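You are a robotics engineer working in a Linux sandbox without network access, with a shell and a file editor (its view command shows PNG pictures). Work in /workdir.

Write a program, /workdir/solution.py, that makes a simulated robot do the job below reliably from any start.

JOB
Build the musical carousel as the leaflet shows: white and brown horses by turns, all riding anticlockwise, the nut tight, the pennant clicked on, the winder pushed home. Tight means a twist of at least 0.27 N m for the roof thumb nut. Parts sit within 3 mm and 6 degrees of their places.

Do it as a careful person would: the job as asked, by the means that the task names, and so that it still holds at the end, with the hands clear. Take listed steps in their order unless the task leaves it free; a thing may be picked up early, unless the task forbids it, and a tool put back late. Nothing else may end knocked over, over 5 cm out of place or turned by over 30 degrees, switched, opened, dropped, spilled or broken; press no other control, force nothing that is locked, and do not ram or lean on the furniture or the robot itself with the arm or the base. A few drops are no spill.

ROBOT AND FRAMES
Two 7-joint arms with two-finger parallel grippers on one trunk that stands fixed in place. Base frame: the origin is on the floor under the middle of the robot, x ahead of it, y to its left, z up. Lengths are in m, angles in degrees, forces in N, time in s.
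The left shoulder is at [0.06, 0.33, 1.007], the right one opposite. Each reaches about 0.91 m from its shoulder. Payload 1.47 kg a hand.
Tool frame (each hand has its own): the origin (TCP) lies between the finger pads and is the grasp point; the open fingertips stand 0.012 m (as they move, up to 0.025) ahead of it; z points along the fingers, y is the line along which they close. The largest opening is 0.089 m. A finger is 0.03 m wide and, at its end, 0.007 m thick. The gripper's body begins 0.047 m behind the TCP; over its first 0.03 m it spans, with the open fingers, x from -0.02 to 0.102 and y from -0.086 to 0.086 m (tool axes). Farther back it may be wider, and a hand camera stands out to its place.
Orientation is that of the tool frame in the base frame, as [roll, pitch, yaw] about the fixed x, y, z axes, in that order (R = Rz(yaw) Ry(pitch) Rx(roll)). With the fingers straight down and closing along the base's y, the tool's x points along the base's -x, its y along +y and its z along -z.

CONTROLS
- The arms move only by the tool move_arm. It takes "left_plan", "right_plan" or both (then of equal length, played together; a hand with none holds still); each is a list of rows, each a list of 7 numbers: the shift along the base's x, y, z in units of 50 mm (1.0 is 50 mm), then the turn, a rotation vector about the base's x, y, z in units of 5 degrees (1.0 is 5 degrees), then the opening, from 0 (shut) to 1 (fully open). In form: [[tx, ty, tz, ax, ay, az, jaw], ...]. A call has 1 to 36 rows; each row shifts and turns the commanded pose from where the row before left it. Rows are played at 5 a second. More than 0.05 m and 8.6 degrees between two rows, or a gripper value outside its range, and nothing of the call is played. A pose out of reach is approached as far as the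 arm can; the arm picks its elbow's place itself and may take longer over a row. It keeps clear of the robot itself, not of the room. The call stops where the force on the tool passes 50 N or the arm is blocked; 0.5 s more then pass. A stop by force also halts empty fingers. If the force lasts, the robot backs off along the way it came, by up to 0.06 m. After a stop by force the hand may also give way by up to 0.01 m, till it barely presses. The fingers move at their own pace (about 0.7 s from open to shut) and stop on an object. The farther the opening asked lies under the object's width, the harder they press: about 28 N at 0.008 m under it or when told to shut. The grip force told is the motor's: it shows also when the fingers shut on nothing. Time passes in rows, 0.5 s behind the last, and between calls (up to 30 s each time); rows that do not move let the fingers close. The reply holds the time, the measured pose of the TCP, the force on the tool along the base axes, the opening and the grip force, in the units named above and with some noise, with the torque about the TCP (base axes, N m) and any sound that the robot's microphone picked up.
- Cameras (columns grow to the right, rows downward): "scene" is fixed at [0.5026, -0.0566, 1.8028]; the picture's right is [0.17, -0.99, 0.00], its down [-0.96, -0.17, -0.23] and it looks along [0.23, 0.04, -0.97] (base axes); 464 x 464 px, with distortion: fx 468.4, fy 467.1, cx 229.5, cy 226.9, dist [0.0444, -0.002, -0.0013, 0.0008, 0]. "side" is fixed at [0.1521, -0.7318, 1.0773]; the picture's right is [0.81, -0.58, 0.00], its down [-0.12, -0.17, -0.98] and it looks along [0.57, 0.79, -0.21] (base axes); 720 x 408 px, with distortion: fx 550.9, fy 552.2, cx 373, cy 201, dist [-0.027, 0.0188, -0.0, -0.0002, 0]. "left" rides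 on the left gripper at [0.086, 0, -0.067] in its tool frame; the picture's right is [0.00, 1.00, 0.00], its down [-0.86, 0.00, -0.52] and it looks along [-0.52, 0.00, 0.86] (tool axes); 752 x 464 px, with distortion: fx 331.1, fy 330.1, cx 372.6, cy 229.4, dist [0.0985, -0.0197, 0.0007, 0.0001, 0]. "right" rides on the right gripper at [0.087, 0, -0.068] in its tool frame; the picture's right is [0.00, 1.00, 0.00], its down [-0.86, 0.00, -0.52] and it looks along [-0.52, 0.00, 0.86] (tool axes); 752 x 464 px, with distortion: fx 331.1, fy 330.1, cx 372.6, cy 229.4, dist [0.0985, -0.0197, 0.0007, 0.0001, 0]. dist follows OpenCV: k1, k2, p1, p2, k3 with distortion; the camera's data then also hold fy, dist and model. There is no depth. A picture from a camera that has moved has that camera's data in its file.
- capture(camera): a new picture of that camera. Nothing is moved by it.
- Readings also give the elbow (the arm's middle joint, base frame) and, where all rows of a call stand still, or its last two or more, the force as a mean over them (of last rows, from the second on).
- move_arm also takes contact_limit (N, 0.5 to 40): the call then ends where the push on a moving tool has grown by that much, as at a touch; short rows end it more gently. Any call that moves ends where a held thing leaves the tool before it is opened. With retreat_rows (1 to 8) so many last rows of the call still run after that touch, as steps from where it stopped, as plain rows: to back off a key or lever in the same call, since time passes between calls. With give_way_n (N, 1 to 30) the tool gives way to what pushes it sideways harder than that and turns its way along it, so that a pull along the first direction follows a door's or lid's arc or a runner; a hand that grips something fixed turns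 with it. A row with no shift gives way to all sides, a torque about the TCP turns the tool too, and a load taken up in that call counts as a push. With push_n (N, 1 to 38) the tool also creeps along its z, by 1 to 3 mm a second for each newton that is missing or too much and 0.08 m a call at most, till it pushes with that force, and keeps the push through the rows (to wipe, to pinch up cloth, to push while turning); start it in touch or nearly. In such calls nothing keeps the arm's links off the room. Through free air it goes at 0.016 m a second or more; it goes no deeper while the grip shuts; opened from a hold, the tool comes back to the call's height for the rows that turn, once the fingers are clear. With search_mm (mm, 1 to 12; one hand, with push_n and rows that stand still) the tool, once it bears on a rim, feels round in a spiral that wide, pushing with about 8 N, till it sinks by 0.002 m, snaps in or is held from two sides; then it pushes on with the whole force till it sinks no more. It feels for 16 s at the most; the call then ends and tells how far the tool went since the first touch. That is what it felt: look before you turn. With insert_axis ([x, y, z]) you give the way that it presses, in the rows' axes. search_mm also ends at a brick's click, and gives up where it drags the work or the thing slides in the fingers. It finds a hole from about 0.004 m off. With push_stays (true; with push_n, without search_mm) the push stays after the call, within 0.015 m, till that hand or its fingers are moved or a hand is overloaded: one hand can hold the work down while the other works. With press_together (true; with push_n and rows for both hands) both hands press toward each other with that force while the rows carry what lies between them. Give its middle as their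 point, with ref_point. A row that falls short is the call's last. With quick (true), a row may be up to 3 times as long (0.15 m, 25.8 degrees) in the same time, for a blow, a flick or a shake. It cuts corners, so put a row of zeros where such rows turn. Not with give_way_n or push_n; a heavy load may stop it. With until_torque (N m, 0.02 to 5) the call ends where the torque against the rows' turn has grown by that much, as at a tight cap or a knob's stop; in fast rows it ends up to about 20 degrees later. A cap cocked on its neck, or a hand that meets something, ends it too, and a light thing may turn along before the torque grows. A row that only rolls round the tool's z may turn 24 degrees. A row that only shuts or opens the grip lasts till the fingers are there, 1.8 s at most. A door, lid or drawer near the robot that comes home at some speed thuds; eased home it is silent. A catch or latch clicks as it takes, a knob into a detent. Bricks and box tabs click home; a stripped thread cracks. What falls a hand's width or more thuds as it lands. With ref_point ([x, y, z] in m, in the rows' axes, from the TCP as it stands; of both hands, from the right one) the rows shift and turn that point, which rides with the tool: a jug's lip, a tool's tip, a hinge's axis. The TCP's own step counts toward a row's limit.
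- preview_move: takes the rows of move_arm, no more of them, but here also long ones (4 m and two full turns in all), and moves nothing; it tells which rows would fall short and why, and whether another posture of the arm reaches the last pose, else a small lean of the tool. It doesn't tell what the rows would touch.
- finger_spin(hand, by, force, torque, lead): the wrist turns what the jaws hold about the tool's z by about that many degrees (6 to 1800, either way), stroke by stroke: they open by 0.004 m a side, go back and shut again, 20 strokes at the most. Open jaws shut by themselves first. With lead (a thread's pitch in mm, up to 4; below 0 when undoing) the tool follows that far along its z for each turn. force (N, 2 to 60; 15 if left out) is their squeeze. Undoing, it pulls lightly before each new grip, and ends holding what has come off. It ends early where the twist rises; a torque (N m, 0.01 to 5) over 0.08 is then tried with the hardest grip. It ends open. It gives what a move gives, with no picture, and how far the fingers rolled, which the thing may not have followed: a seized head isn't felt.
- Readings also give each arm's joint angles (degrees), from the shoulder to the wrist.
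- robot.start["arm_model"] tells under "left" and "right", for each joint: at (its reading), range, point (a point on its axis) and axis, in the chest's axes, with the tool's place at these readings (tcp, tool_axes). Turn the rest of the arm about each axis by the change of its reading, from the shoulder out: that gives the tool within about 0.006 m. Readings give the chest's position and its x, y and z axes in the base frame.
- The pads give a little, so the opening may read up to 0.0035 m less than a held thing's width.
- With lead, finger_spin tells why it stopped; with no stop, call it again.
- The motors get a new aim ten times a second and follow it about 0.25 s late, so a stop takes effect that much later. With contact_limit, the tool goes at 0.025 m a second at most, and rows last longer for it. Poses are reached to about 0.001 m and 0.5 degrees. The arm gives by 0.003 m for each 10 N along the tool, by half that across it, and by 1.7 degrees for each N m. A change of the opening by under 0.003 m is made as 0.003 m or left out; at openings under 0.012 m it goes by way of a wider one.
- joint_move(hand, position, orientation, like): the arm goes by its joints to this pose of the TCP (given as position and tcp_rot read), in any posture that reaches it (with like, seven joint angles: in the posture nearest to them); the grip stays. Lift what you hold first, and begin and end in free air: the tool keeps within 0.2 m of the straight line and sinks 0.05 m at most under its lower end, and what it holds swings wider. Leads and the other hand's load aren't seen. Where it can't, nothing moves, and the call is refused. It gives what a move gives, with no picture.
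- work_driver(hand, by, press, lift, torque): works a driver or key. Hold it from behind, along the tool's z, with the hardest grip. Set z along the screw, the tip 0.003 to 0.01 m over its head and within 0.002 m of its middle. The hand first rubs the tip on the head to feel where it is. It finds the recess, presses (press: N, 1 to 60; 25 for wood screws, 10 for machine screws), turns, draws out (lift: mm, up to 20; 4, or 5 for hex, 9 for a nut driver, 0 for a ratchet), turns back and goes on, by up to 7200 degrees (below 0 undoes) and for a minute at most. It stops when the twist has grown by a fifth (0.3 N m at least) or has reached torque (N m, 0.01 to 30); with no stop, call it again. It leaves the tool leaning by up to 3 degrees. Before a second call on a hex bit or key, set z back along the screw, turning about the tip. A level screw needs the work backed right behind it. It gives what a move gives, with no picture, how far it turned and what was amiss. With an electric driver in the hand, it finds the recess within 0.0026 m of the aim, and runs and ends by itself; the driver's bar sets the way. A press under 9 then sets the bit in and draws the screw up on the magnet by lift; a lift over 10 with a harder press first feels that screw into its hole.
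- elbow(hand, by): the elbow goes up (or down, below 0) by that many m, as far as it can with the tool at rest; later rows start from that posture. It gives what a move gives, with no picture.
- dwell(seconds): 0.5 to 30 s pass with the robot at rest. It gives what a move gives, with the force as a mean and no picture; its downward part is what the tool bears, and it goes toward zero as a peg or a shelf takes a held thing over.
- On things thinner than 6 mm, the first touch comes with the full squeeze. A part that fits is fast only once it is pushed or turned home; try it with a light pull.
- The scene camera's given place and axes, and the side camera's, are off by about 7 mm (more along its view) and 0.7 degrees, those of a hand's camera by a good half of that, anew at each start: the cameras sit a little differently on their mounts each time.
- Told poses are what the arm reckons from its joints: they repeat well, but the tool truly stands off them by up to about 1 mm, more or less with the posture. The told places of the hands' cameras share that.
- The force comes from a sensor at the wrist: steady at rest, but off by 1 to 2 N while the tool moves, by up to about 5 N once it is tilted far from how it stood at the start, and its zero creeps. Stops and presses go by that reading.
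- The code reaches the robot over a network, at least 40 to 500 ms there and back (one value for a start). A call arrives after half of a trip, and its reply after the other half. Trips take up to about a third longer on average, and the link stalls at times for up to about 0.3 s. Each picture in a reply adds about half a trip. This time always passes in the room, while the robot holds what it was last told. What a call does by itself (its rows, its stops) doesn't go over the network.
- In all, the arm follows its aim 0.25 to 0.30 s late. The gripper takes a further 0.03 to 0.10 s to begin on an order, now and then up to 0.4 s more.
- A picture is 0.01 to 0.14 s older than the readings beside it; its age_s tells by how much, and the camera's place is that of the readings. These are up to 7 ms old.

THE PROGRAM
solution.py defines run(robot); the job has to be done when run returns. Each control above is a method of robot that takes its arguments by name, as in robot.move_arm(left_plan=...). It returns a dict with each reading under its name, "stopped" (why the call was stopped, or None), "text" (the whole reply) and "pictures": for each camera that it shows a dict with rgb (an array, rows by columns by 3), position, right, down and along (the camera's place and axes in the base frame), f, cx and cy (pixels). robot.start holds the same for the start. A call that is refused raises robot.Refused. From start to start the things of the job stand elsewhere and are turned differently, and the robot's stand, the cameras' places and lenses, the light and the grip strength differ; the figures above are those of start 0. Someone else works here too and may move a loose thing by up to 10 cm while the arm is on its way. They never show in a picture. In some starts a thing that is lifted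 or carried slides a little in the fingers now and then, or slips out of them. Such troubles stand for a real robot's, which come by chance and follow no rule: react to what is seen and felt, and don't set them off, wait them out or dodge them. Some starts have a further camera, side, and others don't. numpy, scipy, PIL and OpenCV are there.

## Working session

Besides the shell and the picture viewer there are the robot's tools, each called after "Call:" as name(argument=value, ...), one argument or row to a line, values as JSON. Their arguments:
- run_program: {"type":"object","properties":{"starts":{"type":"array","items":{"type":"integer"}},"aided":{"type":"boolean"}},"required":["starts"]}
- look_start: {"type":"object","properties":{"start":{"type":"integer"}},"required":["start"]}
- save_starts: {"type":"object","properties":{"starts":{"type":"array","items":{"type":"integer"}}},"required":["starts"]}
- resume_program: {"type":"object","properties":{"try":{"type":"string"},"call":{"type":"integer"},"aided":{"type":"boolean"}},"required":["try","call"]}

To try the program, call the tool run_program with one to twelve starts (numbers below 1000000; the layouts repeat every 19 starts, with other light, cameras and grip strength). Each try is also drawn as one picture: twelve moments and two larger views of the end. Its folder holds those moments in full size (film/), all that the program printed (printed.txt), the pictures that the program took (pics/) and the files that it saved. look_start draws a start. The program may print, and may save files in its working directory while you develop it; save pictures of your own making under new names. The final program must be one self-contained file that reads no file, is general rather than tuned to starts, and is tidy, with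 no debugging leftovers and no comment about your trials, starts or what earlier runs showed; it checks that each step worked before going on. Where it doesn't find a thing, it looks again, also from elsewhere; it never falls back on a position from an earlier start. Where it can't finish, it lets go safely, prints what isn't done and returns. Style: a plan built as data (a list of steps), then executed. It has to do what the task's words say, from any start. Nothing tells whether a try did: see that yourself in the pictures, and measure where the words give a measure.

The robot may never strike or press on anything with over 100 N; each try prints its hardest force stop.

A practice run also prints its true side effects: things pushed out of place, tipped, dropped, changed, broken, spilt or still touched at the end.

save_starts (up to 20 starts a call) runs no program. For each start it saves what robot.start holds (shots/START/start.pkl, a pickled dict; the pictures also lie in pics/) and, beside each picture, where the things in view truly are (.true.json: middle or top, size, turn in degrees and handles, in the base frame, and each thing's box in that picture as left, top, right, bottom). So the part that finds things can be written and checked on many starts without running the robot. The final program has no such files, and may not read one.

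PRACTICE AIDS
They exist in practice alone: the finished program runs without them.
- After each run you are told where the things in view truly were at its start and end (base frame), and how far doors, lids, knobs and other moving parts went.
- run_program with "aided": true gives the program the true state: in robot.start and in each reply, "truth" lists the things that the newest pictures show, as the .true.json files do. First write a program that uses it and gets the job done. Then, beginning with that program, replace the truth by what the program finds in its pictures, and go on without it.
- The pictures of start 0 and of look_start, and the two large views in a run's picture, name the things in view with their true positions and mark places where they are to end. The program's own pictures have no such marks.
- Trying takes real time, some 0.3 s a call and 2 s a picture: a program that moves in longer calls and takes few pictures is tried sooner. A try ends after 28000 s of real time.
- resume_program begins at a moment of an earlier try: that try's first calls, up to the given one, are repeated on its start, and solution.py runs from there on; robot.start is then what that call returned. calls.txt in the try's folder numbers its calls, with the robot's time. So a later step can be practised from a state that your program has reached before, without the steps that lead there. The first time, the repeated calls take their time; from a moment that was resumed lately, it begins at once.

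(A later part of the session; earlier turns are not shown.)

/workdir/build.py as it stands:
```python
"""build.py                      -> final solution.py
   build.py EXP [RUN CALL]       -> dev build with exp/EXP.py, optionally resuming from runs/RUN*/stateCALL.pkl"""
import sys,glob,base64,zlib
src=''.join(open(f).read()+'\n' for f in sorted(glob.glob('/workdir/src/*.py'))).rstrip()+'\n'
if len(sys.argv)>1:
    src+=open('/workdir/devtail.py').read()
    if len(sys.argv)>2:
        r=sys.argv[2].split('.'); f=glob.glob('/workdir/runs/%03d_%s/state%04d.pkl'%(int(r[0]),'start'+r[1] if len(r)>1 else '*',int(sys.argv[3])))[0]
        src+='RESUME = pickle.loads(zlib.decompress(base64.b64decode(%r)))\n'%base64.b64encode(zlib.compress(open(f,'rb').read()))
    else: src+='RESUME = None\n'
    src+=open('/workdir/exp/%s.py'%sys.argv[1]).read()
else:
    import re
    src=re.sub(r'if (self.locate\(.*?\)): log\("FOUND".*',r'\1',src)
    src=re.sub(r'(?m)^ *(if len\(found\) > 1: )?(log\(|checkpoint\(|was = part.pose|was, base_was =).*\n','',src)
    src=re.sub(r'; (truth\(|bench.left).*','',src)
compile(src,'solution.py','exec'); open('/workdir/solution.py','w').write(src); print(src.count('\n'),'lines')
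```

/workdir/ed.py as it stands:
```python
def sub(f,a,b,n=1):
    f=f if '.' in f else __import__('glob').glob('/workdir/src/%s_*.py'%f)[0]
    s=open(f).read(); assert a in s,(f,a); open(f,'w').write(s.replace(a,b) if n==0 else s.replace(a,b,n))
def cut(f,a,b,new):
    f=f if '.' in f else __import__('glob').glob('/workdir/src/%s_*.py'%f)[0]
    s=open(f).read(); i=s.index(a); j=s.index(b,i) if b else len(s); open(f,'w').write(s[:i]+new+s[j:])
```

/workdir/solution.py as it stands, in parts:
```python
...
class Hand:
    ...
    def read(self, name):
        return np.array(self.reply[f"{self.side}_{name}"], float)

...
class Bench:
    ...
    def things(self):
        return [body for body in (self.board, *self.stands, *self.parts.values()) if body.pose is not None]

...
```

```bash
cd /workdir && sed -n 411,810p solution.py
```

```text
# ---------------------------------------------------------------- seeing

# Mean and spread of log green, log red/green and log blue/green, relative to the felt's.
SHADES = {FELT: ((0, 0, 0), (0.3, 0.035, 0.035)), WOOD: ((0.3, 0.29, -0.21), (0.35, 0.05, 0.06)),
          PINK: ((-0.05, 0.57, 0.17), (0.45, 0.12, 0.05)), CREAM: ((0.6, 0.16, -0.01), (0.28, 0.05, 0.05)),
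          BLUE: ((0.35, -0.12, 0.23), (0.35, 0.06, 0.05)), BRASS: ((-0.1, 0.34, -0.9), (0.5, 0.12, 0.2)),
          RED: ((-0.85, 1.05, -0.01), (0.45, 0.22, 0.08)), WHITE: ((0.45, 0.14, 0.04), (0.3, 0.04, 0.045)),
          BROWN: ((-0.4, 0.48, -0.26), (0.35, 0.09, 0.09)), NAVY: ((-0.45, -0.2, 0.55), (0.3, 0.15, 0.13)),
          STEEL: ((0.1, 0.19, 0.09), (0.45, 0.1, 0.04)), SILVER: ((0.6, 0.1, 0.09), (0.4, 0.06, 0.07)),
          HOLE: ((-1.3, 0.3, -0.4), (0.55, 0.5, 0.8))}
SHADE_TABLE = np.array([SHADES.get(colour, ((0, 0, 0), (9, 9, 9))) for colour in range(17)], np.float32)
GLARE = (0.6, 0.15, 0.02)
SEEN, FAINT, GONE = 0.45, 0.37, 0.3


def likeness(shades, colours):
    """From 0 to 1: how well the shades fit these colours."""
    mean, spread = SHADE_TABLE[colours, 0], SHADE_TABLE[colours, 1]
    return 1 / (1 + ((((shades - mean) / spread) ** 2).sum(axis=-1) / 8) ** 3)


class Camera:
    """What has been learnt about a camera: how it sits on its mount, and its colour cast."""

    def __init__(self):
        self.mount = np.eye(4)
        self.felt = np.log([100.0, 110.0, 100.0])


class View:
    """A picture with the place that it was taken from."""

    def __init__(self, picture, camera, fingers=(), told=None):
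        self.camera, self.fingers = camera, list(fingers)
        self.image = np.asarray(picture["rgb"], np.float32)[..., :3]
        self.focal = np.array([picture["f"], picture.get("fy", picture["f"])])
        self.middle = np.array([picture["cx"], picture["cy"]])
        self.dist = np.array(picture.get("dist", np.zeros(5)), float)
        if told is None:
            axes = np.array([picture["right"], picture["down"], picture["along"]]).T
            told = shift(*picture["position"])
            told[:3, :3] = Rotation.from_matrix(axes).as_matrix()
        self.told, self.jitter = told, np.eye(4)

    @property
    def pose(self):
        return self.told @ self.camera.mount @ self.jitter

    @property
    def eye(self):
        return self.pose[:3, 3]

    def project(self, points):
        local = apply(inv(self.pose), points)
        depth = np.maximum(local[..., 2], 1e-4)
        x, y = np.clip(local[..., 0] / depth, -1.4, 1.4), np.clip(local[..., 1] / depth, -1.1, 1.1)
        k1, k2, p1, p2, k3 = self.dist
        rr = x * x + y * y
        scale = 1 + rr * (k1 + rr * (k2 + rr * k3))
        bent = np.stack([x * scale + 2 * p1 * x * y + p2 * (rr + 2 * x * x),
                         y * scale + p1 * (rr + 2 * y * y) + 2 * p2 * x * y], axis=-1)
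        return bent * self.focal + self.middle

    def rays(self, pixels):
        flat = ((np.asarray(pixels, float) - self.middle) / self.focal).reshape(-1, 1, 2)
        straight = cv2.undistortPoints(flat, np.eye(3), self.dist)[:, 0]
        return unit(np.c_[straight, np.ones(len(straight))] @ self.pose[:3, :3].T)

    def shows(self, pixels, margin=3):
        size = np.array(self.image.shape[1::-1])
        return ((pixels >= margin) & (pixels < size - 1 - margin)).all(axis=-1)

    def shades(self, rgb):
        red, green, blue = np.moveaxis(np.log(rgb + 4) - self.camera.felt, -1, 0)
        shades = np.stack([green, red - green, np.maximum(blue - green, -1)], axis=-1).astype(np.float32)
        shades[(rgb[..., 0] > 250) & (rgb[..., 1] > 235) & (rgb[..., 2] > 190)] = GLARE
        return shades


def sample(image, pixels):
    """The image's values at a grid of pixel positions."""
    return cv2.remap(image, pixels.astype(np.float32), None, cv2.INTER_LINEAR,
                     borderMode=cv2.BORDER_REPLICATE)


@dataclass
class Outline:
    """Points on a body's visible edges, with the colours to be expected on both sides."""
    view: View
    body: Body
    points: np.ndarray
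    normals: np.ndarray
    colours: np.ndarray
    found: np.ndarray = None
    weights: np.ndarray = None

    def misses(self):
        pixels = self.view.project(apply(self.body.pose, self.points))
        return ((self.found - pixels) * self.normals).sum(axis=1)


def outline_of(view, body, others, density=4.0):
    if not view.shows(view.project(apply(body.pose, body.surface[::5]))).any():
        return Outline(view, body, np.zeros((0, 3)), np.zeros((0, 2)), np.zeros((0, 2), int))
    eye = apply(inv(body.pose), view.eye)
    edges = [edge for solid in body.solids
             for edge in solid.edges(eye, density * norm(eye - solid.centre) / view.focal[0])]
    points, directions = (np.concatenate(column) for column in zip(*edges))
    pixels = view.project(apply(body.pose, points))
    ahead = view.project(apply(body.pose, points + 0.1 * MM * directions)) - pixels
    normals = unit(ahead[:, ::-1] * [1, -1])
    keep = view.shows(pixels, 6)
    points, pixels, normals = points[keep], pixels[keep], normals[keep]
    if not len(points):
        return Outline(view, body, points, normals, np.zeros((0, 2), int))
    probes = pixels[:, None] + np.array([-2.0, -0.35, 0.35, 2.0])[:, None] * normals[:, None]
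    scene = [body] + [b for b in others if b is not body] + view.fingers
    depth, colours, owners = (v.reshape(-1, 4) for v in cast(scene, view.eye, view.rays(probes)))
    depth = np.minimum(depth, 9.0)
    distance = norm(points - eye)
    keep = ((np.abs(depth[:, 1:3] - distance[:, None]).min(axis=1) < 0.03 * distance)
            & (depth[:, 1:3].min(axis=1) > 0.97 * distance)
            & (owners[:, 1:3] == 0).any(axis=1) & (colours != HIDDEN).all(axis=1)
            & (colours[:, 0] == colours[:, 1]) & (colours[:, 2] == colours[:, 3])
            & ((colours[:, 1] != colours[:, 2]) | (np.ptp(depth[:, 1:3], axis=1) > 8 * MM)))
    return Outline(view, body, points[keep], normals[keep], colours[keep, 1:3])


def match_edges(outline, reach):
    """Looks for the picture's edge across each point of the outline, within so many pixels."""
    view = outline.view
    pixels = view.project(apply(outline.body.pose, outline.points))
    steps = np.arange(-reach - 3, reach + 3.1, 0.5)
    grid = pixels[:, None] + steps[:, None] * outline.normals[:, None]
    profiles = sample(view.image, grid)
    slope = 2 * norm(gaussian_filter1d(profiles, 1.2, axis=1, order=1))
    rows, inner = np.arange(len(pixels)), np.arange(6, len(steps) - 6)
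    peaks = (slope[:, inner] >= slope[:, inner - 1]) & (slope[:, inner] > slope[:, inner + 1])
    quality = peaks * slope[:, inner] ** 2 / (slope[:, inner] ** 2 + 9.0 ** 2)
    shades = view.shades(gaussian_filter1d(profiles, 1.0, axis=1))
    for side, offset in enumerate((-4, 4)):
        own, other = outline.colours[:, side, None], outline.colours[:, 1 - side, None]
        telling = (own != other) & ~np.isin(other, (ANY, MIRROR, HOLE))
        beside = shades[:, inner + offset]
        quality *= (0.3 + 0.7 * likeness(beside, own)) * (1 - 0.5 * telling * likeness(beside, other))
    choice = (quality * np.exp(-0.5 * (steps[inner] / reach) ** 2)).argmax(axis=1)
    at = inner[choice]
    before, here, after = slope[rows, at - 1], slope[rows, at], slope[rows, at + 1]
    fine = np.clip(0.5 * (after - before) / np.maximum(2 * here - before - after, 1e-6), -0.5, 0.5)
    outline.found = pixels + (steps[at] + 0.5 * fine)[:, None] * outline.normals
    outline.weights = quality[rows, choice]


class Free:
    """Lets a fit change a pose: a body's, a camera's mount or a view's jitter.

    The spreads (mm and degrees) say how far it may well be off, along and about the
    axes of `about`, a frame given relative to the pose.
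    """

    def __init__(self, thing, shifts, turns, about=np.eye(4)):
        self.thing, self.about = thing, about
        self.field = {Camera: "mount", View: "jitter"}.get(type(thing), "local")
        self.spread = np.r_[np.ones(3) * shifts * MM, np.radians(np.ones(3) * turns)]
        self.first, self.change = getattr(thing, self.field), np.zeros(6)

    def move(self, step):
        self.change += step
        change = self.change * self.spread
        motion = shift(*change[:3]) @ turn(*np.degrees(change[3:]))
        setattr(self.thing, self.field, self.first @ self.about @ motion @ inv(self.about))

    def effect(self, outline, places, gradient):
        """How the outline's points move across their edges for each unit of change."""
        if outline.body.rides_on(self.thing):
            frame, sign = self.thing.pose @ self.about, 1
        elif self.thing is outline.view or self.thing is outline.view.camera:
            frame, sign = outline.view.pose @ self.about, -1
        else:
            return np.zeros((len(places), 6))
        axes = frame[:3, :3] @ turn(*np.degrees(-self.change[3:] * self.spread[3:]))[:3, :3]
        moment = np.cross(places - frame[:3, 3], gradient)
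        return sign * np.c_[gradient @ axes, moment @ axes] * self.spread


def fit(views, bodies, frees, others=(), reaches=(8, 5, 3, 2), density=4.0):
    """Moves the free poses till the bodies' outlines lie on the pictures' edges."""
    outlines = []
    for reach in reaches:
        outlines = [outline_of(view, body, [*bodies, *others], density)
                    for view in views for body in bodies]
        outlines = [outline for outline in outlines if len(outline.points)]
        for outline in outlines:
            match_edges(outline, reach)
        for tolerance in (0.7 * reach, 0.4 * reach, 0.25 * reach):
            matrix = np.eye(6 * len(frees))
            pull = -np.concatenate([free.change for free in frees])
            for outline in outlines:
                places = apply(outline.body.pose, outline.points)
                moved = outline.view.project(places[:, None] + 1e-5 * np.eye(3))
                moved -= outline.view.project(places)[:, None]
                gradient = (moved * outline.normals[:, None]).sum(axis=2) / 1e-5
                effect = np.hstack([free.effect(outline, places, gradient) for free in frees])
                misses = outline.misses()
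                doubt = (0.5 ** 2 + (0.2 * MM * norm(gradient)) ** 2) * max(1, len(misses) / 25)
                weights = outline.weights / (1 + (misses / tolerance) ** 2) ** 2 / doubt
                matrix += effect.T @ (effect * weights[:, None])
                pull += effect.T @ (weights * misses)
            for free, step in zip(frees, np.linalg.solve(matrix, pull).reshape(-1, 6)):
                free.move(step)
    return outlines


def edge_marks(views, body, others):
    """From 0 to 1 for each point of the body's outline: whether the pictures show it where it should be."""
    marks = [np.zeros(0)]
    for view in views:
        outline = outline_of(view, body, others, 2.5)
        if len(outline.points):
            match_edges(outline, 2)
            marks.append(np.minimum(outline.weights / 0.4, 1) / (1 + (outline.misses() / 1.3) ** 4))
    return np.concatenate(marks)


def agreement(views, body, others):
    """From 0 to 1: how surely the pictures show the body."""
    marks = edge_marks(views, body, others)
    return marks.sum() / (len(marks) + 3)


def has_gone(views, body, others, least=GONE):
    """Whether the pictures show the body's place well, but not the body."""
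    marks = edge_marks(views, body, others)
    return (marks.sum() + 15) / (len(marks) + 15) < least


def refit(views, part, others):
    """Fits a part that may have shifted or swung by more than its edges' spacing; gives its agreement."""
    believed, tried = part.local, []
    nudges = [*np.random.default_rng(0).normal(0, 1.2, (14, 6)), *np.outer((-8, -6, -4, -2, 2, 4, 6, 8), np.eye(6)[5])]
    for nudge, off, reaches in [(0, 1, (3, 2)), (0, 3, (10, 6, 3, 2)), *[(n, 4, (10, 6, 3, 2)) for n in nudges]]:
        part.local = believed
        free = part.free(off)
        free.move(nudge)
        fit(views, [part], [free], others, reaches)
        tried.append((agreement(views, part, others) + 0.04 * (not tried), part.local))
        if len(tried) >= 2 and max(score for score, _ in tried) > 0.68:
            break
    score, best = max(tried, key=lambda each: each[0])
    part.local = best if score > SEEN else believed
    if part.solids is PENNANT:
        swivel(views, part, others)
    return score


def swivel(views, part, things):
    """Turns a nearly round part to where most edges show, of itself and of what rides on it."""
    believed, evidence = part.local, {}
    for yaw in range(-180, 180, 2):
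        part.local = believed @ turn(z=yaw)
        marks = np.concatenate([edge_marks(views, thing, things) for thing in things if thing.rides_on(part)])
        evidence[yaw] = (marks - SEEN).sum() - min(0.8 * abs(yaw), 11)
    part.local = believed @ turn(z=max(evidence, key=evidence.get))


def best_views(views, point, count=4):
    """The views that show the point from nearest."""
    return sorted(views, key=lambda view: norm(view.eye - point) - view.shows(view.project(point), 20))[:count]


def marks_of(body, lie, telling=False):
    """Points of each colour that show when the body lies so; those of the commonest colour first.

    Telling marks are those that show which way the body is turned.
    """
    richness, surface = 10 if telling else 1, apply(lie, body.surface)
    lying, turned = ([Body(body.name, body.solids, turn(z=yaw) @ lie)] for yaw in (0, 0.4 * body.period))
    random, points, colours = np.random.default_rng(0), [], []
    for eye in np.array([(0, 0, 1), (1, 0, 1), (0, 1, 1), (-1, 0, 1), (0, -1, 1)]):
        rays = unit(random.uniform(surface.min(axis=0), surface.max(axis=0), (400 * richness, 3)) - eye)
        depth, colour, _ = cast(lying, eye, rays)
        plain = ~np.isin(colour, (ANY, MIRROR, HOLE))
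        if telling:
            plain &= colour != cast(turned, eye, rays)[1]
        points.append(eye + rays[plain] * depth[plain, None])
        colours.append(colour[plain])
    points, colours = np.concatenate(points), np.concatenate(colours)
    counts = np.sqrt(richness * np.bincount(colours)).astype(int)
    chosen = np.concatenate([random.permutation(np.flatnonzero(colours == colour))[:counts[colour]]
                             for colour in np.argsort(-counts)])
    return points[chosen], colours[chosen]


class Search:
    """Looks for a body's colours in those parts of the pictures that the known bodies leave open."""

    def __init__(self, views, known):
        self.maps = []
        for view in views:
            pixels = np.indices(view.image.shape[1::-1]).T[::4, ::4]
            free = cast(known + view.fingers, view.eye, view.rays(pixels))[2] < 0
            free = cv2.erode(free.reshape(pixels.shape[:2]).astype(np.float32), None)
            self.maps.append((view, view.shades(view.image), free))

    def support(self, points, colours):
        """From 0 to 1, for each row of points: how well the pictures show them in these colours."""
        total, seen = 0, 0.4 * len(colours)
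        for view, shades, free in self.maps:
            pixels = view.project(points)
            shown = view.shows(pixels) * sample(free, pixels / 4)
            total += (likeness(sample(shades, pixels), colours) * shown).sum(axis=1)
            seen += shown.sum(axis=1)
        return total / seen

    def scan(self, points, colours, places, yaws):
        """The best support and its yaw for each place."""
        scores = np.array([self.support(places[:, None] + apply(turn(z=yaw), points), colours) for yaw in yaws])
        return scores.max(axis=0), yaws[scores.argmax(axis=0)]

    def guesses(self, body, lie, grid, yaws, count=3):
        """The best supported poses of the body, lying so at one of a grid of places."""
        points, colours = marks_of(body, lie)
        main = points[colours == colours[0]]
        anchor = main[norm(main - main.mean(axis=0)).argmin()]
        size = np.ptp(points[:, :2], axis=0).min()
        grid = grid[::1 + int(size / 0.08), ::1 + int(size / 0.08)].reshape(-1, 3)
        rough = np.concatenate([self.support(some[:, None] + anchor * UP, colours[:1])
                                for some in np.array_split(grid, 4)])
        places = grid[np.argsort(-rough)[:min(int(300 + 6000 * size), 20 + (rough > 0.4 * rough.max()).sum())]]
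        scores, turned = self.scan(points - anchor + anchor * UP, colours, places, yaws)
        for _ in range(count):
            best = scores.argmax()
            origin = places[best] - apply(turn(z=turned[best]), anchor - anchor * UP)
            scores[norm(places - places[best]) < max(size, 30 * MM)] = 0
            around = grid[np.argsort(norm(grid - origin))[:80]]
            fine, yaw = self.scan(points, colours, around, yaws if count > 1 else turned[best] + np.arange(-5, 6, 5))
            yield fine.max(), shift(*around[fine.argmax()]) @ turn(z=yaw[fine.argmax()]) @ lie

    def spots(self, body, grid, count=2):
        """The places of a grid over which most of the body's colours are to be seen."""
        size, amount = np.ptp(body.surface, axis=0).max() / norm(grid[0, 1, :2] - grid[0, 0, :2]), 0
        for colour in np.unique(marks_of(body, np.eye(4))[1]):
            shown = np.max([[self.support(row[:, None] + height * UP, [colour]) for row in grid]
                            for height in (0.005, 0.012, 0.02, 0.03)], axis=0)
            amount += np.sqrt(gaussian_filter(shown ** 3, size / 6))
        for _ in range(count):
            best = np.unravel_index(amount.argmax(), amount.shape)
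            amount[norm(grid - grid[best]) < 0.06] = 0
            yield grid[best]

    def likely_turns(self, body):
        """The body's pose, turned on the spot in the few ways that the pictures support best."""
        if not body.period:
            return [body.pose]
        place = shift(*body.pose[:3, 3])
        points, colours = marks_of(body, inv(place) @ body.pose, telling=True)
        turns = np.array([place @ turn(z=yaw) for yaw in range(0, body.period, 2)])
        support = self.support(np.array([apply(turned, points) for turned in turns]), colours)
        peaks = (support == maximum_filter1d(support, 21, mode="wrap")) & (support > 0.88 * support.max())
        return turns[peaks][np.argsort(-support[peaks])[:3]] @ inv(place) @ body.pose


def felt_patches(view):
    """The poses of patches of one colour that have the felt's size."""
    cell = 4 * MM
    y, x = np.meshgrid(np.arange(-0.9, 0.9, cell), np.arange(0, 1.3, cell))
    pixels = view.project(np.stack([x, y, np.full_like(x, FELT_HEIGHT)], axis=-1))
    tints = view.shades(cv2.blur(sample(view.image, pixels), (2, 2)))[..., 1:]
    left = view.shows(pixels)
    for _ in range(8):
        values, counts = np.unique((tints[left] / 0.03).round(), axis=0, return_counts=True)
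        same = view.shows(pixels) & (norm(tints - 0.03 * values[counts.argmax()]) < 0.09)
        left &= ~same
        solid = cv2.morphologyEx(same.astype(np.uint8), cv2.MORPH_OPEN, np.ones((3, 3)))
        labels = cv2.connectedComponents(solid)[1]
        if labels.any():
            patch = np.argwhere(labels == np.bincount(labels[labels > 0]).argmax())
            (row, column), sides, angle = cv2.minAreaRect(patch.astype(np.float32))
            if np.allclose(np.sort(sides) * cell, np.sort(FELT_SIZE), atol=0.035):
                yaw = wrap(angle + 90 * (sides[0] < sides[1]) + 90, 180) - 90
                yield shift(row * cell, column * cell - 0.9, FELT_HEIGHT) @ turn(z=yaw)


def learn_felt(views, things):
    """Takes the cameras' colour cast from the felt."""
    for camera in {view.camera for view in views}:
        shown = []
        for view in (view for view in views if view.camera is camera):
            rows, columns = np.indices(view.image.shape[:2])[:, ::6, ::6].reshape(2, -1)
            colours = cast(things + view.fingers, view.eye, view.rays(np.c_[columns, rows]))[1]
            shown.append(view.image[rows, columns][colours == FELT])
        if sum(map(len, shown)) > 50:
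            camera.felt = np.log(np.median(np.concatenate(shown), axis=0) + 4)


# ---------------------------------------------------------------- the arms

WIDEST = 89 * MM
WRIST = -0.247 * UP
```

```bash
cd /workdir && sed -n 811,1135p solution.py
```

```text
STILL = [0] * 6
HAND_CAMERA = shift(0.0865, 0, -0.068) @ turn(z=90) @ turn(x=-31.13)


class Trouble(Exception):
    """A step didn't go as it should."""


class Shortfall(Trouble):
    """A step was done, but could be done better; nothing has gone astray."""

    def __init__(self, text, bearable=False):
        super().__init__(text)
        self.bearable = bearable


class NoGrip(Trouble):
    """A part can't be taken as it lies."""


def leaning(heading, tilt):
    """The tool turned so that its fingers point down and by `tilt` toward `heading`.

    The hand's camera looks toward `heading`, 31 degrees higher than the fingers.
    """
    return turn(z=heading) @ turn(y=180 - tilt)


def heading_of(pose):
    return yaw_of(pose @ turn(y=180))


def looking_at(point, heading, tilt, distance):
    """The tool's pose that has the point in the middle of the hand camera's picture."""
    return shift(*point) @ leaning(heading, tilt) @ shift(*-apply(HAND_CAMERA, distance * UP))


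def fingertips(opening):
    """How far the fingertips stand ahead of the TCP: the fingers swing on 55 mm links."""
    return np.sqrt(0.055 ** 2 - (0.0355 - (WIDEST - opening) / 2) ** 2) - 0.030


def slabs(*levels):
    return Block([(x, y, z) for xs, ys, z in levels for x in xs for y in ys], HIDDEN)


@lru_cache(maxsize=None)
def gripper_solids(opening_mm):
    """The fingers, their links, the body with the box on its back, the camera and its stalk."""
    half, tip = opening_mm / 2, fingertips(opening_mm * MM) / MM
    solids = []
    for s in (-1, 1):
        solids += [slabs(((-15, 15), (s * half, s * (half + 7.5)), tip),
                         ((-15, 15), (s * half, s * (half + 16)), tip - 40)),
                   slabs(((-16, 16), (s * half, s * (half + 20)), tip - 38),
                         ((-16, 16), (s * 14, s * (60 + 0.6 * half)), -42),
                         ((-16, 16), (s * 14, s * (60 + 0.6 * half)), -70))]
    return solids + [slabs(((-20, 29), (-53, 53), -47), ((-38, 38), (-48, 48), -155)),
                     slabs(((-40, 40), (-52, 40), -155), ((-40, 40), (-52, 40), -230)),
                     box((-58, -30), (-35, 35), (-122, -84), HIDDEN),
                     upright([(71, -86), (98, -69), (109, -90), (83, -107)], (-14, 14), HIDDEN),
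                     upright([(34, -131), (34, -119), (76, -93), (82, -101)], (-6, 6), HIDDEN)]


def underside(pose, opening, load=None):
    """The height of the lowest point of the gripper and its load."""
    solids = gripper_solids(round(opening / MM)) + ([load] if load else [])
    return (np.concatenate([solid.corners for solid in solids]) @ pose[2, :3]).min() + pose[2, 3]


def envelope(part):
    directions = unit(np.array(np.meshgrid(*[np.arange(-2, 3)] * 3)).reshape(3, -1).T)
    return Block(part.surface[np.unique((part.surface @ directions.T).argmax(axis=0))] / MM, ANY, part.local)


def strain(joints):
    """From 0 to 1 as the elbow or the wrist nears the end of its easy range."""
    return np.abs((joints[3:] - [95, 0, 86, 0]) / [67, 120, 64, 165]).max()


class Chain:
    """An arm's joints, to tell which poses it reaches at ease with the elbow up."""

    def __init__(self, start, side):
        model = start["arm_model"][side]
        chest = shift(*start["chest position"])
        chest[:3, :3] = np.array(start["chest axes"]).T
        self.at = np.array(model["at"])
        self.points = apply(chest, model["point"])
        self.axes = unit(np.array(model["axis"]) @ chest[:3, :3].T)
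        self.tool = chest @ shift(*model["tcp"])
        self.tool[:3, :3] = chest[:3, :3] @ np.array(model["tool_axes"]).T

    def forward(self, joints):
        turns = Rotation.from_rotvec(self.axes * np.radians(joints - self.at)[:, None]).as_matrix()
        pose, points, axes = np.eye(4), [], []
        for point, axis, rotation in zip(self.points, self.axes, turns):
            points.append(apply(pose, point))
            axes.append(pose[:3, :3] @ axis)
            joint = shift(*(point - rotation @ point))
            joint[:3, :3] = rotation
            pose = pose @ joint
        return pose @ self.tool, np.array(points), np.array(axes)

    def bearing(self, pose):
        """The direction from the shoulder to the wrist."""
        x, y, _ = apply(pose, WRIST) - self.points[0]
        return np.degrees(np.arctan2(y, x))

    def wound(self, pose):
        """The tool's heading, counted so that it never passes the last joint's stop."""
        return self.bearing(pose) + wrap(heading_of(pose) - self.bearing(pose) - 180)

    def posture(self, pose, seed=None):
        """Joint angles for the pose, or None where the arm would be stretched or cramped."""
        sense, bearing = np.sign(self.axes[0, 2]), self.bearing(pose)
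        joints = np.array([sense * bearing, 30, 0, 85, 0, 65, sense * (bearing - self.wound(pose))]
                          if seed is None else seed, float)
        for _ in range(20):
            now, points, axes = self.forward(joints)
            error = np.r_[pose[:3, 3] - now[:3, 3], 0.3 * np.radians(rotvec(pose @ inv(now)))]
            if norm(error) < 0.5 * MM:
                return joints if strain(joints) < 1 else None
            effect = np.r_[np.cross(axes, now[:3, 3] - points).T, 0.3 * axes.T] * [1, 1, 0, 1, 1, 1, 1]
            step = effect.T @ np.linalg.solve(effect @ effect.T + 1e-4 * np.eye(6), error)
            joints += np.degrees(step) * min(1, 0.4 / np.abs(step).max())
        return None


class Hand:
    """One arm with its gripper and camera.

    `error` is how the tool was last seen off its told pose; `missed` are the poses that it didn't get to.
    """

    def __init__(self, robot, side):
        self.robot, self.side = robot, side
        self.chain, self.camera = Chain(robot.start, side), Camera()
        self.outward = 1 if side == "left" else -1
        self.rest = shift(0.5, 0.48 * self.outward, 1.03) @ leaning(-120 * self.outward, 0)
        self.error, self.held, self.gripped, self.heard, self.missed = np.eye(4), None, 0.0, "", []
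        self.take_in(robot.start)
        self.opening = self.width

    def read(self, name):
        return np.array(self.reply[f"{self.side}_{name}"], float)

    def take_in(self, reply):
        self.reply = reply
        self.heard += str(reply.get("heard") or "")
        self.told, self.width = shift(*self.read("position")), float(self.read("width"))
        self.told[:3, :3] = Rotation.from_euler("xyz", self.read("tcp_rot"), degrees=True).as_matrix()

    @property
    def pose(self):
        return self.error @ self.told

    @property
    def gripper(self):
        return Body("gripper", gripper_solids(round(self.width / MM)), self.pose)

    @property
    def forearm(self):
        elbow, _, wrist = self.chain.forward(self.read("joint angles"))[1][3:6]
        length, pose = norm(wrist - elbow) / MM, shift(*elbow)
        pose[:3, :3] = Rotation.align_vectors(wrist - elbow, UP)[0].as_matrix()
        profile = [(0, -60, HIDDEN), (60, -40, HIDDEN), (60, length + 40, HIDDEN), (0, length + 60)]
        return Body("forearm", [Lathe(profile)], pose, spacing=0.02)

    @property
    def load(self):
        """A block round what the hand holds, in the tool's frame."""
        return envelope(self.held) if self.held else None

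    def bringing(self, pose):
        """The tool's pose that has the held part at this pose."""
        return pose @ inv(self.held.local)

    def play(self, rows, **options):
        """Plays the rows; tells why they were cut short, or None."""
        jaw = float(np.clip(self.opening / WIDEST, 0, 1))
        for first in range(0, len(rows), 36):
            plan = [[float(value) for value in row] + [jaw] for row in rows[first:first + 36]]
            self.take_in(self.robot.move_arm(**{f"{self.side}_plan": plan}, **options))
            if self.held and self.width < max(self.gripped - 5 * MM, self.gripped / 2):
                part, self.held = self.held, None
                part.attach(None if part.parent is self else part.parent)
                raise Trouble(f"the {part.name} slipped out of the fingers")
            if self.reply["stopped"]:
                return self.reply["stopped"]
        return None

    def move(self, *goals, pace=0.045, spin=8.5, pause=0, **options):
        """Goes straight from goal to goal, in rows of `pace` m and `spin` degrees at most."""
        rows = []
        for start, goal in zip((self.pose, *goals), goals):
            move, twist = goal[:3, 3] - start[:3, 3], rotvec(goal @ inv(start))
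            count = int(max(norm(move) / pace, norm(twist) / spin)) + 1
            rows += [[*move / count / 0.05, *twist / count / 5]] * count
        return self.play(rows + [STILL] * pause, **options)

    def settle(self, goal, point=(0, 0, 0)):
        """Goes to a nearby pose, with this point of the tool's frame as exactly as the arm's steps allow."""
        if np.abs(rotvec(goal @ inv(self.pose))).max() > 0.5:
            self.move(goal, pace=0.01, pause=1)
        for gain in (1, 0.8, 0.6, 0.6):
            off = apply(goal, point) - apply(self.pose, point)
            if norm(off) < 0.6 * MM:
                break
            self.move(shift(*gain * off) @ self.pose, pace=0.01, pause=1)

    def circle(self, point, goal):
        """Goes round the upright through the point to a pose."""
        angle = self.chain.wound(self.pose) - self.chain.wound(goal)
        yaws = np.linspace(angle, 0, 2 + int(abs(angle) / 7.5))[1:]
        self.move(*[shift(*point) @ turn(z=yaw) @ shift(*-point) @ goal for yaw in yaws], pause=1)
        self.move(goal, pause=1)

    def feel(self, goal):
        """Goes slowly to a nearby pose; tells whether nothing stood in the way."""
        return any(not self.move(goal, pace=0.005, contact_limit=4) or norm((goal - self.pose)[:3, 3]) < 1.5 * MM
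                   for _ in range(2))

    def torque_about(self, point):
        """The torque on the tool about the upright through the point."""
        return (self.read("ft_torque") + np.cross(self.pose[:3, 3] - point, self.read("force")))[2]

    def jaws(self, opening):
        self.opening = opening
        self.play([STILL] * 2)

    def swing(self, goal):
        """Goes to a pose in free air by the joints, which also sets the elbow upright."""
        angles = Rotation.from_matrix(goal[:3, :3]).as_euler("xyz", degrees=True)
        self.take_in(self.robot.joint_move(hand=self.side, position=goal[:3, 3].tolist(),
                                           orientation=angles.tolist(),
                                           like=self.chain.posture(goal).tolist()))

    def look(self):
        picture = self.robot.capture(camera=self.side)["pictures"][self.side]
        fingers = Body("fingers", gripper_solids(round(self.width / MM))[:5], self.told)
        return View(picture, self.camera, [fingers], self.told @ HAND_CAMERA)

    def clearance(self, pose, opening, points, joints=None, load=None):
        """The least distance of the gripper, its load and the forearm from the points, up to 0.05 m."""
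        solids = gripper_solids(round(opening / MM)) + ([load] if load else [])
        local = apply(inv(pose), points[((points - apply(pose, -0.07 * UP)) ** 2).sum(axis=1) < 0.24 ** 2])
        least = 0.05
        for solid in solids:
            near = local[((local - solid.centre) ** 2).sum(axis=1) < (solid.radius + least) ** 2]
            least = min(least, solid.distance(near))
        if joints is not None:
            elbow, _, wrist = self.chain.forward(joints)[1][3:6]
            arm = np.linspace(elbow, wrist, 8)
            high = points[points[:, 2] > arm[:, 2].min() - 0.12][::3]
            least = min(least, norm(high[:, None] - arm).min(initial=1.0) - 0.07)
        return least

    def between(self, start, goal, pace=0.03):
        """Poses on the straight way, turning the way round that the wrist allows."""
        swing = self.chain.wound(goal) - self.chain.wound(start)
        lean = rotvec(inv(turn(z=swing) @ start) @ goal)
        move = goal[:3, 3] - start[:3, 3]
        count = int(np.ceil(max(norm(move) / pace, (abs(swing) + norm(lean)) / 7.9) - 1e-6))
        upright_start = shift(*-start[:3, 3]) @ start
        return [shift(*(start[:3, 3] + share * move)) @ turn(z=share * swing) @ upright_start
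                @ turn(*share * lean) for share in np.arange(1, count + 1) / max(count, 1)]

    def route(self, goal, points, edge):
        """The best way to the goal over some stops in free air that keeps clear of the points, or None.

        A load is kept the farther from the table's front `edge` the higher it has to go.
        """
        start, load, opening = self.pose, self.load, self.width if self.held else self.opening
        escape = 0.04 * (self.chain.posture(start) is None)
        margins = [self.clearance(end, opening, points, self.chain.posture(end), load) - 2 * MM
                   for end in (start, goal)]
        floor = min(FELT_HEIGHT + 0.015, *[underside(end, opening, load) - 2 * MM for end in (start, goal)])

        def passable(poses):
            joints = None
            for pose in poses:
                margin = min(0.02, *[least + 0.15 * max(0, norm(pose[:3, 3] - end[:3, 3]) - 0.04)
                                     for least, end in zip(margins, (start, goal))])
                joints = self.chain.posture(pose, joints)
                if (joints is None and norm(apply(pose - start, WRIST)) >= escape
                        or underside(pose, opening, load) < floor
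                        or self.clearance(pose, opening, points, joints, load) < margin):
                    return False
            return True

        stops = []
        for end in (start, goal):
            stops += [shift(*rise * way) @ end for rise in (0.04, 0.09, 0.15, 0.22) for way in (UP, -end[:3, 2])]
            for place in product((0.54, 0.62), self.outward * np.array([-0.1, 0.05, 0.2, 0.35]), (0.9, 1.0, 1.08)):
                stops += [shift(*(place - end[:3, 3])) @ end, shift(*place) @ leaning(heading_of(end), 0)]
            for x, y, z in product((0.08, 0.14, 0.19), (-0.2, -0.12, 0, 0.12), (0, 0.06, 0.13, 0.24) if load else ()):
                stops.append(shift(edge + x - end[0, 3], y - end[1, 3], (start - end)[2, 3] + z) @ end)
        stops += [shift(ahead) @ start for ahead in (0.04, 0.08) if load]
        stops = [start, goal] + [stop for stop in stops if passable([stop])]
        spots = np.array([[*stop[:3, 3], self.chain.wound(stop) / 300, stop[2, 0] / 5] for stop in stops])
        lengths, legs = norm(spots[:, None] - spots) + 0.03, {}
        if load:
            x, _, z = np.transpose([apply(stop, load.centre) for stop in stops])
            risks = 0.3 + ((z - FELT_HEIGHT) / np.maximum(x - edge, 0.02)) ** 2
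            lengths *= np.add.outer(risks, risks)
        for _ in range(1200 if load else 400):
            before, path = dijkstra(lengths, indices=0, return_predecessors=True)[1], [1]
            while path[0] > 0:
                path.insert(0, before[path[0]])
            if path[0] < 0:
                break
            for a, b in zip(path, path[1:]):
                if (a, b) not in legs:
                    legs[a, b] = passable(self.between(stops[a], stops[b], 0.012))
                    lengths[a, b] *= legs[a, b]
                    lengths[[stop for stop in (a, b) if stop > 1 and not legs[a, b]]] *= 1.1
            if all(legs[leg] for leg in zip(path, path[1:])):
                return [pose for a, b in zip(path, path[1:]) for pose in self.between(stops[a], stops[b]) + [stops[b]]]
        return None


# ---------------------------------------------------------------- the workbench

# What each hand looks at first: how far out and back on the board, heading, tilt and distance.
```

```bash
cd /workdir && sed -n 1136,1432p solution.py
```

```text
SURVEY = [(0.2, -0.04, 90, -10, 0.26), (0.2, -0.02, 20, 5, 0.28), (0.13, -0.02, -90, 0, 0.3),
          (0.05, -0.03, -55, 25, 0.3), (0.19, -0.05, -165, -22, 0.31)]


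class Bench:
    """The two hands, and the board with the parts as far as they have been found."""

    def __init__(self, robot):
        self.robot, self.hands = robot, [Hand(robot, side) for side in ("left", "right")]
        self.overhead, self.parts = Camera(), kit()
        self.board, self.leaflet, self.stands = Body("board", BOARD), Body("leaflet", LEAFLET, spacing=0.03), []

    @property
    def things(self):
        return [body for body in (self.board, *self.stands, *self.parts.values()) if body.pose is not None]

    @property
    def edge(self):
        """How far ahead the table begins."""
        return self.board.pose[0, 3] - FELT_SIZE[1] / 2 - MARGIN

    @property
    def lost(self):
        return [part for part in self.parts.values() if part.local is None]

    def named(self, name):
        return self.parts.get(name, self.board)

    def other(self, hand):
        return self.hands[hand is self.hands[0]]

    # ------------------------------------------------------------ getting about

    def obstacles(self, hand, without=()):
        """Points on all that the hand has to keep clear of."""
        bodies = [body for body in (*self.things[1:], self.leaflet) if body not in (hand.held, *without)]
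        if self.other(hand) not in without:
            bodies += [self.other(hand).gripper, self.other(hand).forearm]
        return np.concatenate([apply(body.pose, body.surface) for body in bodies])

    def travel(self, hand, goal, *keep_off):
        poses = hand.route(goal, np.concatenate([self.obstacles(hand), *keep_off]), self.edge)
        if poses is None or hand.move(*poses, pause=1) or not alike(hand.pose, goal, 8 * MM, 4):
            hand.missed.append(goal)
            raise Trouble(f"the {hand.side} hand {'fell short of its aim' if poses else 'has no free way'}")

    def park(self, hand):
        """Brings the hand to its resting place, and the elbow upright if it has strayed."""
        if norm(hand.pose[:3, 3] - hand.rest[:3, 3]) > 0.02:
            self.travel(hand, hand.rest)
            if norm(hand.read("elbow") - hand.chain.forward(hand.chain.posture(hand.rest))[1][3]) > 0.05:
                with suppress(self.robot.Refused):
                    hand.swing(hand.rest)

    def stand_back(self):
        """Opens the hands a little, draws them back from whatever they are at, and parks them."""
        for hand in self.hands:
            hand.held = None
            hand.jaws(min(hand.width + 8 * MM, WIDEST))
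            if hand.clearance(hand.pose, hand.opening, self.obstacles(hand)) < 0.01:
                hand.move(hand.pose @ BACK_OFF, pace=0.005, contact_limit=8)
        for hand in self.hands * 2:
            with suppress(Trouble):
                self.park(hand)

    def watch(self, hand, point):
        """Brings a free hand to where its camera sees the point, best at right angles to the other hand's."""
        points, hiding = self.obstacles(hand), self.things + [self.other(hand).gripper]
        hand.opening, choices = WIDEST, []
        for heading, tilt, distance in product(range(0, 360, 15), (15, 30, 45), (0.2, 0.24, 0.28)):
            pose = looking_at(point, heading, tilt, distance)
            askew = np.cos(np.radians(heading - heading_of(self.other(hand).pose))) ** 2
            swing = abs(hand.chain.wound(pose) - hand.chain.wound(hand.pose)) / 360
            choices.append((2 * askew + 5 * distance + abs(tilt - 30) / 100 + swing / 2, pose))
        for _, pose in sorted(choices, key=lambda choice: choice[0]):
            eye = (pose @ HAND_CAMERA)[:3, 3]
            if underside(pose, hand.opening) < FELT_HEIGHT + 0.03 or hand.clearance(pose, hand.opening, points) < 0.03:
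                continue
            if cast(hiding, eye, unit(point - eye)[None])[0][0] > norm(point - eye) - 0.03:
                joints = hand.chain.posture(pose)
                if joints is None or hand.clearance(pose, hand.opening, points, joints) < 0.02:
                    continue
                poses = hand.route(pose, points, self.edge)
                if poses and not hand.move(*poses, pause=1):
                    return True
        return False

    # ------------------------------------------------------------ finding things

    def look(self, hand, *watched):
        """Takes a picture; learns from it where the hand truly is, and how the parts have shifted."""
        view = hand.look()
        view.fingers += [self.other(hand).gripper, self.other(hand).forearm]
        held = [each.held for each in self.hands if each.held]
        still = [thing for thing in self.things if thing not in held]
        frees = [thing.free(0.7 if thing in watched else 0.05) for thing in still if isinstance(thing, Part)]
        fit([view], still, [Free(view, 1, 0.1), *frees], held, (8, 5, 3, 2), density=6)
        hand.error = view.pose @ inv(view.told @ hand.camera.mount)
        view.fingers[0].pose = hand.pose
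        self.follow_winder(view)
        return view

    def look_with(self, hands, *watched):
        """Pictures from these hands, in which the drum is found again if it has been pushed aside."""
        drum = self.parts["drum"]
        views = [self.look(hand, drum, *watched) for hand in hands]
        if has_gone(views, drum, self.things, FAINT) and refit(views, drum, self.things) > SEEN:
            return [self.look(hand, drum, *watched) for hand in hands]
        return views

    def follow_winder(self, view):
        """Finds the winder again if it has rolled or slid out a little, or the round drum has turned with it."""
        drum, winder, bush = self.parts["drum"], self.parts["winder"], Body("bush", [BUSH], np.eye(4))
        bush.parent = drum

        def rating():
            marks = np.concatenate([edge_marks([view], body, self.things) for body in (winder, bush)])
            return (marks.sum() + 20 * FAINT) / (len(marks) + 20), len(marks), drum.pose, winder.local

        if winder.parent is not drum or drum.pose is None:
            return
        found = [rating()]
        believed, count, pose, _ = found[0]
        if believed < FAINT and count > 30:
            turns = *product(np.arange(-30, 20, 2.5), (-10, 10)), *product((-2, 0, 2), (-65, -35, 35, 65, 90))
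            for (yaw, roll), out in product(turns, (1, 4.5, 8)):
                drum.pose, winder.local = pose @ turn(z=yaw), shift(out * MM) @ IN_BUSH @ turn(roll, 3)
                frees = [Free(drum, 0.3, (0, 0, 1)), Free(winder, (2, 0.3, 0.7), (6, 3, 1))]
                fit([view], [winder, bush], frees, self.things, (5, 3))
                found.append(rating())
        best = max(found, key=lambda each: each[0])
        _, _, drum.pose, winder.local = best if best[0] > max(SEEN, believed + 0.15) else found[0]

    def expect_all_in_place(self, views):
        for part in self.parts.values():
            if not part.parent and part.pose is not None and has_gone(views, part, self.things):
                part.doubted = True
                raise Trouble(f"the {part.name} isn't where it was")

    def look_down(self):
        return View(self.robot.capture(camera="scene")["pictures"]["scene"], self.overhead)

    def overviews(self):
        """Pictures of the whole table: from above, then from each hand held high."""
        yield self.look_down()
        for hand in self.hands:
            hand.swing(looking_at((0.75, 0.05 * hand.outward, FELT_HEIGHT), 180, -20, 0.52))
            view = hand.look()
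            hand.swing(hand.rest)
            yield view

    def find_board(self):
        for view in self.overviews():
            for self.board.pose in list(felt_patches(view)):
                learn_felt([view], [self.board])
                fit([view], [self.board], [Free(self.board, 10, (0, 0, 3))])
                self.leaflet.pose = self.board.pose
                if agreement([view], self.board, []) > 0.5 and self.locate(self.parts["drum"], [view]):
                    return view
        raise Trouble("the board with the drum is not to be seen")

    def felt_grid(self, beyond, spacing=2.5 * MM):
        """Places on the felt and so far beyond it, as far as the table goes in front."""
        side, back = FELT_SIZE / 2
        x, y = np.meshgrid(np.arange(-side - beyond, side + beyond, spacing),
                           np.arange(-back - min(beyond, MARGIN), back + beyond, spacing))
        return apply(self.board.pose, np.stack([x, y, 0 * x], axis=-1)) * [1, 1, 0] + FELT_HEIGHT * UP

    def ground(self, places):
        """The places, moved up or down onto whatever lies there."""
        eye = apply(self.board.pose, 10 * UP)
        rays = unit(places.reshape(-1, 3) - eye)
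        depth = np.minimum(cast(self.things, eye, rays)[0], (TABLE_HEIGHT - eye[2]) / rays[:, 2])
        return (eye + depth[:, None] * rays).reshape(places.shape)

    def standing(self, part, views, others):
        """Poses in which the part may stand upright: their agreement, the doubt about them, and the pose."""
        search, part.fallen = Search(views, others[1:] + [self.leaflet]), False
        yaws = yaw_of(self.board.pose) + np.arange(0, max(part.period, 1), 15.0)
        guesses = list(search.guesses(part, shift(z=part.raised), self.felt_grid(0.03), yaws))
        others = others + [each for each in self.parts.values() if each.parent and each.rides_on(part)]
        for support, part.pose in guesses:
            if support > max(0.2, *[0.75 * guess[0] for guess in guesses]):
                showing = best_views(views, part.middle)
                if np.ptp(part.surface[:, 0]) > 0.1:
                    fit(showing, [part], [part.free(10)], others, (16, 11), density=6)
                fit(showing, [part], [part.free(5)], others, (8, 5, 3), density=6)
                for part.pose in search.likely_turns(part):
                    fit(showing, [part], [part.free(5)], others, (5, 3, 2), density=6)
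                    yield agreement(showing, part, others), 0, part.pose

    def lying(self, part, views, others, spot, hiding):
        """The same for poses in which it may lie at a spot; those that sink into the ground are doubtful."""
        x, y = np.meshgrid(*[np.arange(-0.05, 0.05, 2.5 * MM)] * 2)
        showing, part.fallen = best_views(views, spot), True
        search, around = Search(showing, hiding), spot + np.stack([x, y, 0 * x], axis=-1)
        guesses = [guess for drop in {0, round(spot[2] - FELT_HEIGHT, 2)} for lie in part.lies()
                   for guess in search.guesses(part, lie, around - drop * UP, np.arange(0, 360.0, 15), count=1)]
        for support, part.pose in sorted(guesses, key=lambda guess: -guess[0])[:20]:
            if support > 0.2:
                fit(showing, [part], [part.free(8)], others, (8, 6, 4), density=6)
                fit(showing, [part], [part.free(4)], others, (4, 3, 2))
                sunk = min(spot[2], FELT_HEIGHT) - part.lowest
                yield agreement(showing, part, others), 0.05 + 30 * max(0, sunk - 2 * MM), part.pose

    def on_table(self, part, views, others):
        hiding = others[1:] + [self.leaflet]
        for spot in list(Search(views, hiding).spots(part, self.ground(self.felt_grid(0.08)))):
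            yield from self.lying(part, views, others, spot, hiding)

    def on_carousel(self, part, views, others):
        drum, hiding = self.parts["drum"], [thing for thing in others if np.ptp(thing.surface[:, 0]) < 0.1]
        if drum.pose is not None:
            spot = self.ground(apply(drum.pose, (0.02, 0.02, 0)))
            yield from self.lying(part, views, others, spot, hiding)

    def locate(self, part, views, fallen=False, least=SEEN):
        """Searches the pictures for a loose part, which may have fallen; tells whether it was found."""
        found = []
        for search in [self.standing] + [self.on_table, self.on_carousel] * (fallen and part.tips > 0):
            part.pose = None
            if search != self.on_carousel or not found:
                found += [each for each in search(part, views, self.things) if each[0] > least]
        _, doubt, part.pose = max(found, key=lambda each: each[0] - each[1], default=(0, 1, None))
        part.fallen = doubt > 0
        if any(thing.parent is part for thing in self.things):
            swivel(best_views(views, part.middle), part, self.things)
        if part.home is None and not part.fallen:
            part.home = shift(*part.pose[:2, 3], self.board.pose[2, 3]) @ turn(z=yaw_of(part.pose))
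            self.stands += [Body("stand", part.stand, part.home)] * bool(part.stand)
        return part.pose is not None

    def tour(self, look, veer=0):
        """Pictures of the board from both hands, which stay well above whatever may stand on it."""
        drum = self.parts["drum"]
        spindle = apply(drum.home if drum.pose is None else drum.pose,
                        Lathe([(45, 100, ANY), (45, 215, ANY), (0, 215)]).surface(0.01))
        unknown = np.r_[self.felt_grid(0, 0.016).reshape(-1, 3) + 0.1 * UP, spindle]
        views = []
        for hand in self.hands:
            hand.opening = WIDEST
            for out, back, heading, tilt, distance in SURVEY:
                point = apply(self.board.pose, (-hand.outward * out, back, 0))
                point[2] = FELT_HEIGHT
                with suppress(Trouble):
                    self.travel(hand, looking_at(point, hand.outward * (heading + veer), tilt, distance), unknown)
                    views.append(look(hand))
            self.travel(hand, hand.rest, unknown)
        return views

    def calibrate(self, views, reaches):
        """Fits the cameras' mounts together with all that has been found."""
        found = [part for part in self.parts.values() if part.pose is not None]
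        frees = [Free(hand.camera, 6, 0.6) for hand in self.hands] + [Free(self.overhead, 20, 1.5)]
        frees += [Free(self.board, (6, 6, 1), (0, 0, 1))] + [part.free(5) for part in found]
        fit(views, [self.board, *found], frees, self.stands, reaches, density=7)
        learn_felt(views, self.things)

    def survey(self):
        for hand in self.hands:
            hand.swing(hand.rest)
        overview, views = self.find_board(), self.tour(Hand.look)
        learn_felt(views, self.things)
        drum = self.parts["drum"]
        rough = drum.pose[:3, 3]
        nearest_first = sorted(views, key=lambda view: -unit(rough - view.eye) @ view.pose[:3, 2])
        if not any(self.locate(drum, [view]) for view in nearest_first):
            raise Trouble("the hands' cameras don't show the drum")
        correction = shift(*(drum.pose[:3, 3] - rough)[:2], FELT_HEIGHT - self.board.pose[2, 3])
        self.board.pose = self.leaflet.pose = correction @ self.board.pose
        if overview.camera is self.overhead:
            self.overhead.mount = inv(overview.told) @ correction @ overview.told
        self.calibrate(views + [overview], (16, 11, 7, 4))
        for part in self.parts.values():
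            self.locate(part, views)
        self.calibrate(views + [overview], (4, 2))
        self.seek(views)

    def review(self):
        """Looks the board over again for loose parts that aren't where they were."""
        views = self.tour(self.look)
        for part in self.parts.values():
            if not part.parent and part.pose is not None:
                if part.doubted or refit(best_views(views, part.middle, 3), part, self.things) < SEEN:
                    part.pose, part.doubted = None, False
        self.seek(views)

    def seek(self, views):
        """Searches for the lost parts in these pictures, and then in new ones from elsewhere."""
        for veer, least in ((0, SEEN), (35, FAINT), (-35, FAINT)):
            if veer and self.lost:
                views = views + self.tour(self.look, veer)
            for part in self.lost:
                self.locate(part, views, fallen=True, least=least)


# ---------------------------------------------------------------- choosing a grip
```

```bash
cd /workdir && python - <<'E'
s=open('build.py').read()
s=s.replace("compile(src,'solution.py','exec')","    src=re.sub(r'\\n{4,}','\\n\\n\\n',src)\ncompile(src,'solution.py','exec')")
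open('build.py','w').write(s)
E
python build.py && python lint.py; grep -n -i "log(\|checkpoint\|near(\|truth\|open(\|pickle\|fmt(\|scores(\|;\s*\w*(\|trial\|run 0\|start [0-9]" solution.py | grep -v '"""' | head -20; grep -n "print(" solution.py; tail -32 solution.py; cp -r src old/src_043; cp solution.py old/final_043.py
```

```text
2165 lines
unused edges {'eye'}
unused free {'off'}
unused seats {'part'}
once ['__str__']
5:and at last in their places.  PLAN lists the steps; run() carries them out.
437:        self.felt = np.log([100.0, 110.0, 100.0])
484:        red, green, blue = np.moveaxis(np.log(rgb + 4) - self.camera.felt, -1, 0)
803:            camera.felt = np.log(np.median(np.concatenate(shown), axis=0) + 4)
1608:        laying, lying = self.in_the_open(), self.part.pose
1666:    def in_the_open(self):
2145:            print(f"Once more, since {trouble}.")
2161:                print(f"Going on, though {shortfall}.")
2163:        print(f"Stopped, since {trouble}.")
2164:    print(f"Not done: {', '.join(map(str, to_do))}." if to_do else "The carousel is built.")
LEEWAYS = (0.7, 0.75, 0.8, 0.85, 0.9, 1)


def carry_out(bench, step):
    """Does a step; after a mishap it takes stock and begins the step anew."""
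    for leeway in LEEWAYS:
        try:
            return Task(bench, step, leeway).attempt()
        except Trouble as trouble:
            if isinstance(trouble, Shortfall) and trouble.bearable and leeway == 1:
                return None
            print(f"Once more, since {trouble}.")
            if not isinstance(trouble, Shortfall):
                with suppress(Trouble):
                    Task(bench, step).take_stock()
    return Task(bench, step).attempt()


def run(robot):
    bench, to_do = Bench(robot), list(PLAN)
    try:
        bench.survey()
        for step in PLAN:
            try:
                carry_out(bench, step)
                to_do = [other for other in to_do if other is not step]
            except Shortfall as shortfall:
                print(f"Going on, though {shortfall}.")
    except (Trouble, robot.Refused) as trouble:
        print(f"Stopped, since {trouble}.")
    print(f"Not done: {', '.join(map(str, to_do))}." if to_do else "The carousel is built.")
    bench.stand_back()
```

```bash
cd /workdir && python - <<'E'
from ed import *
sub('e','''        bodies = [body for body in (*self.things[1:], self.leaflet) if body not in (hand.held, *without)]
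''','''        bodies = [body for body in (*self.things[1:], self.leaflet)
                  if body.pose is not None and body not in (hand.held, *without)]
''')
E
python build.py && python lint.py; rm -r old/src_043; cp -r src old/src_043; cp solution.py old/final_043.py
```

```text
2166 lines
unused edges {'eye'}
unused free {'off'}
unused seats {'part'}
once ['__str__']
```

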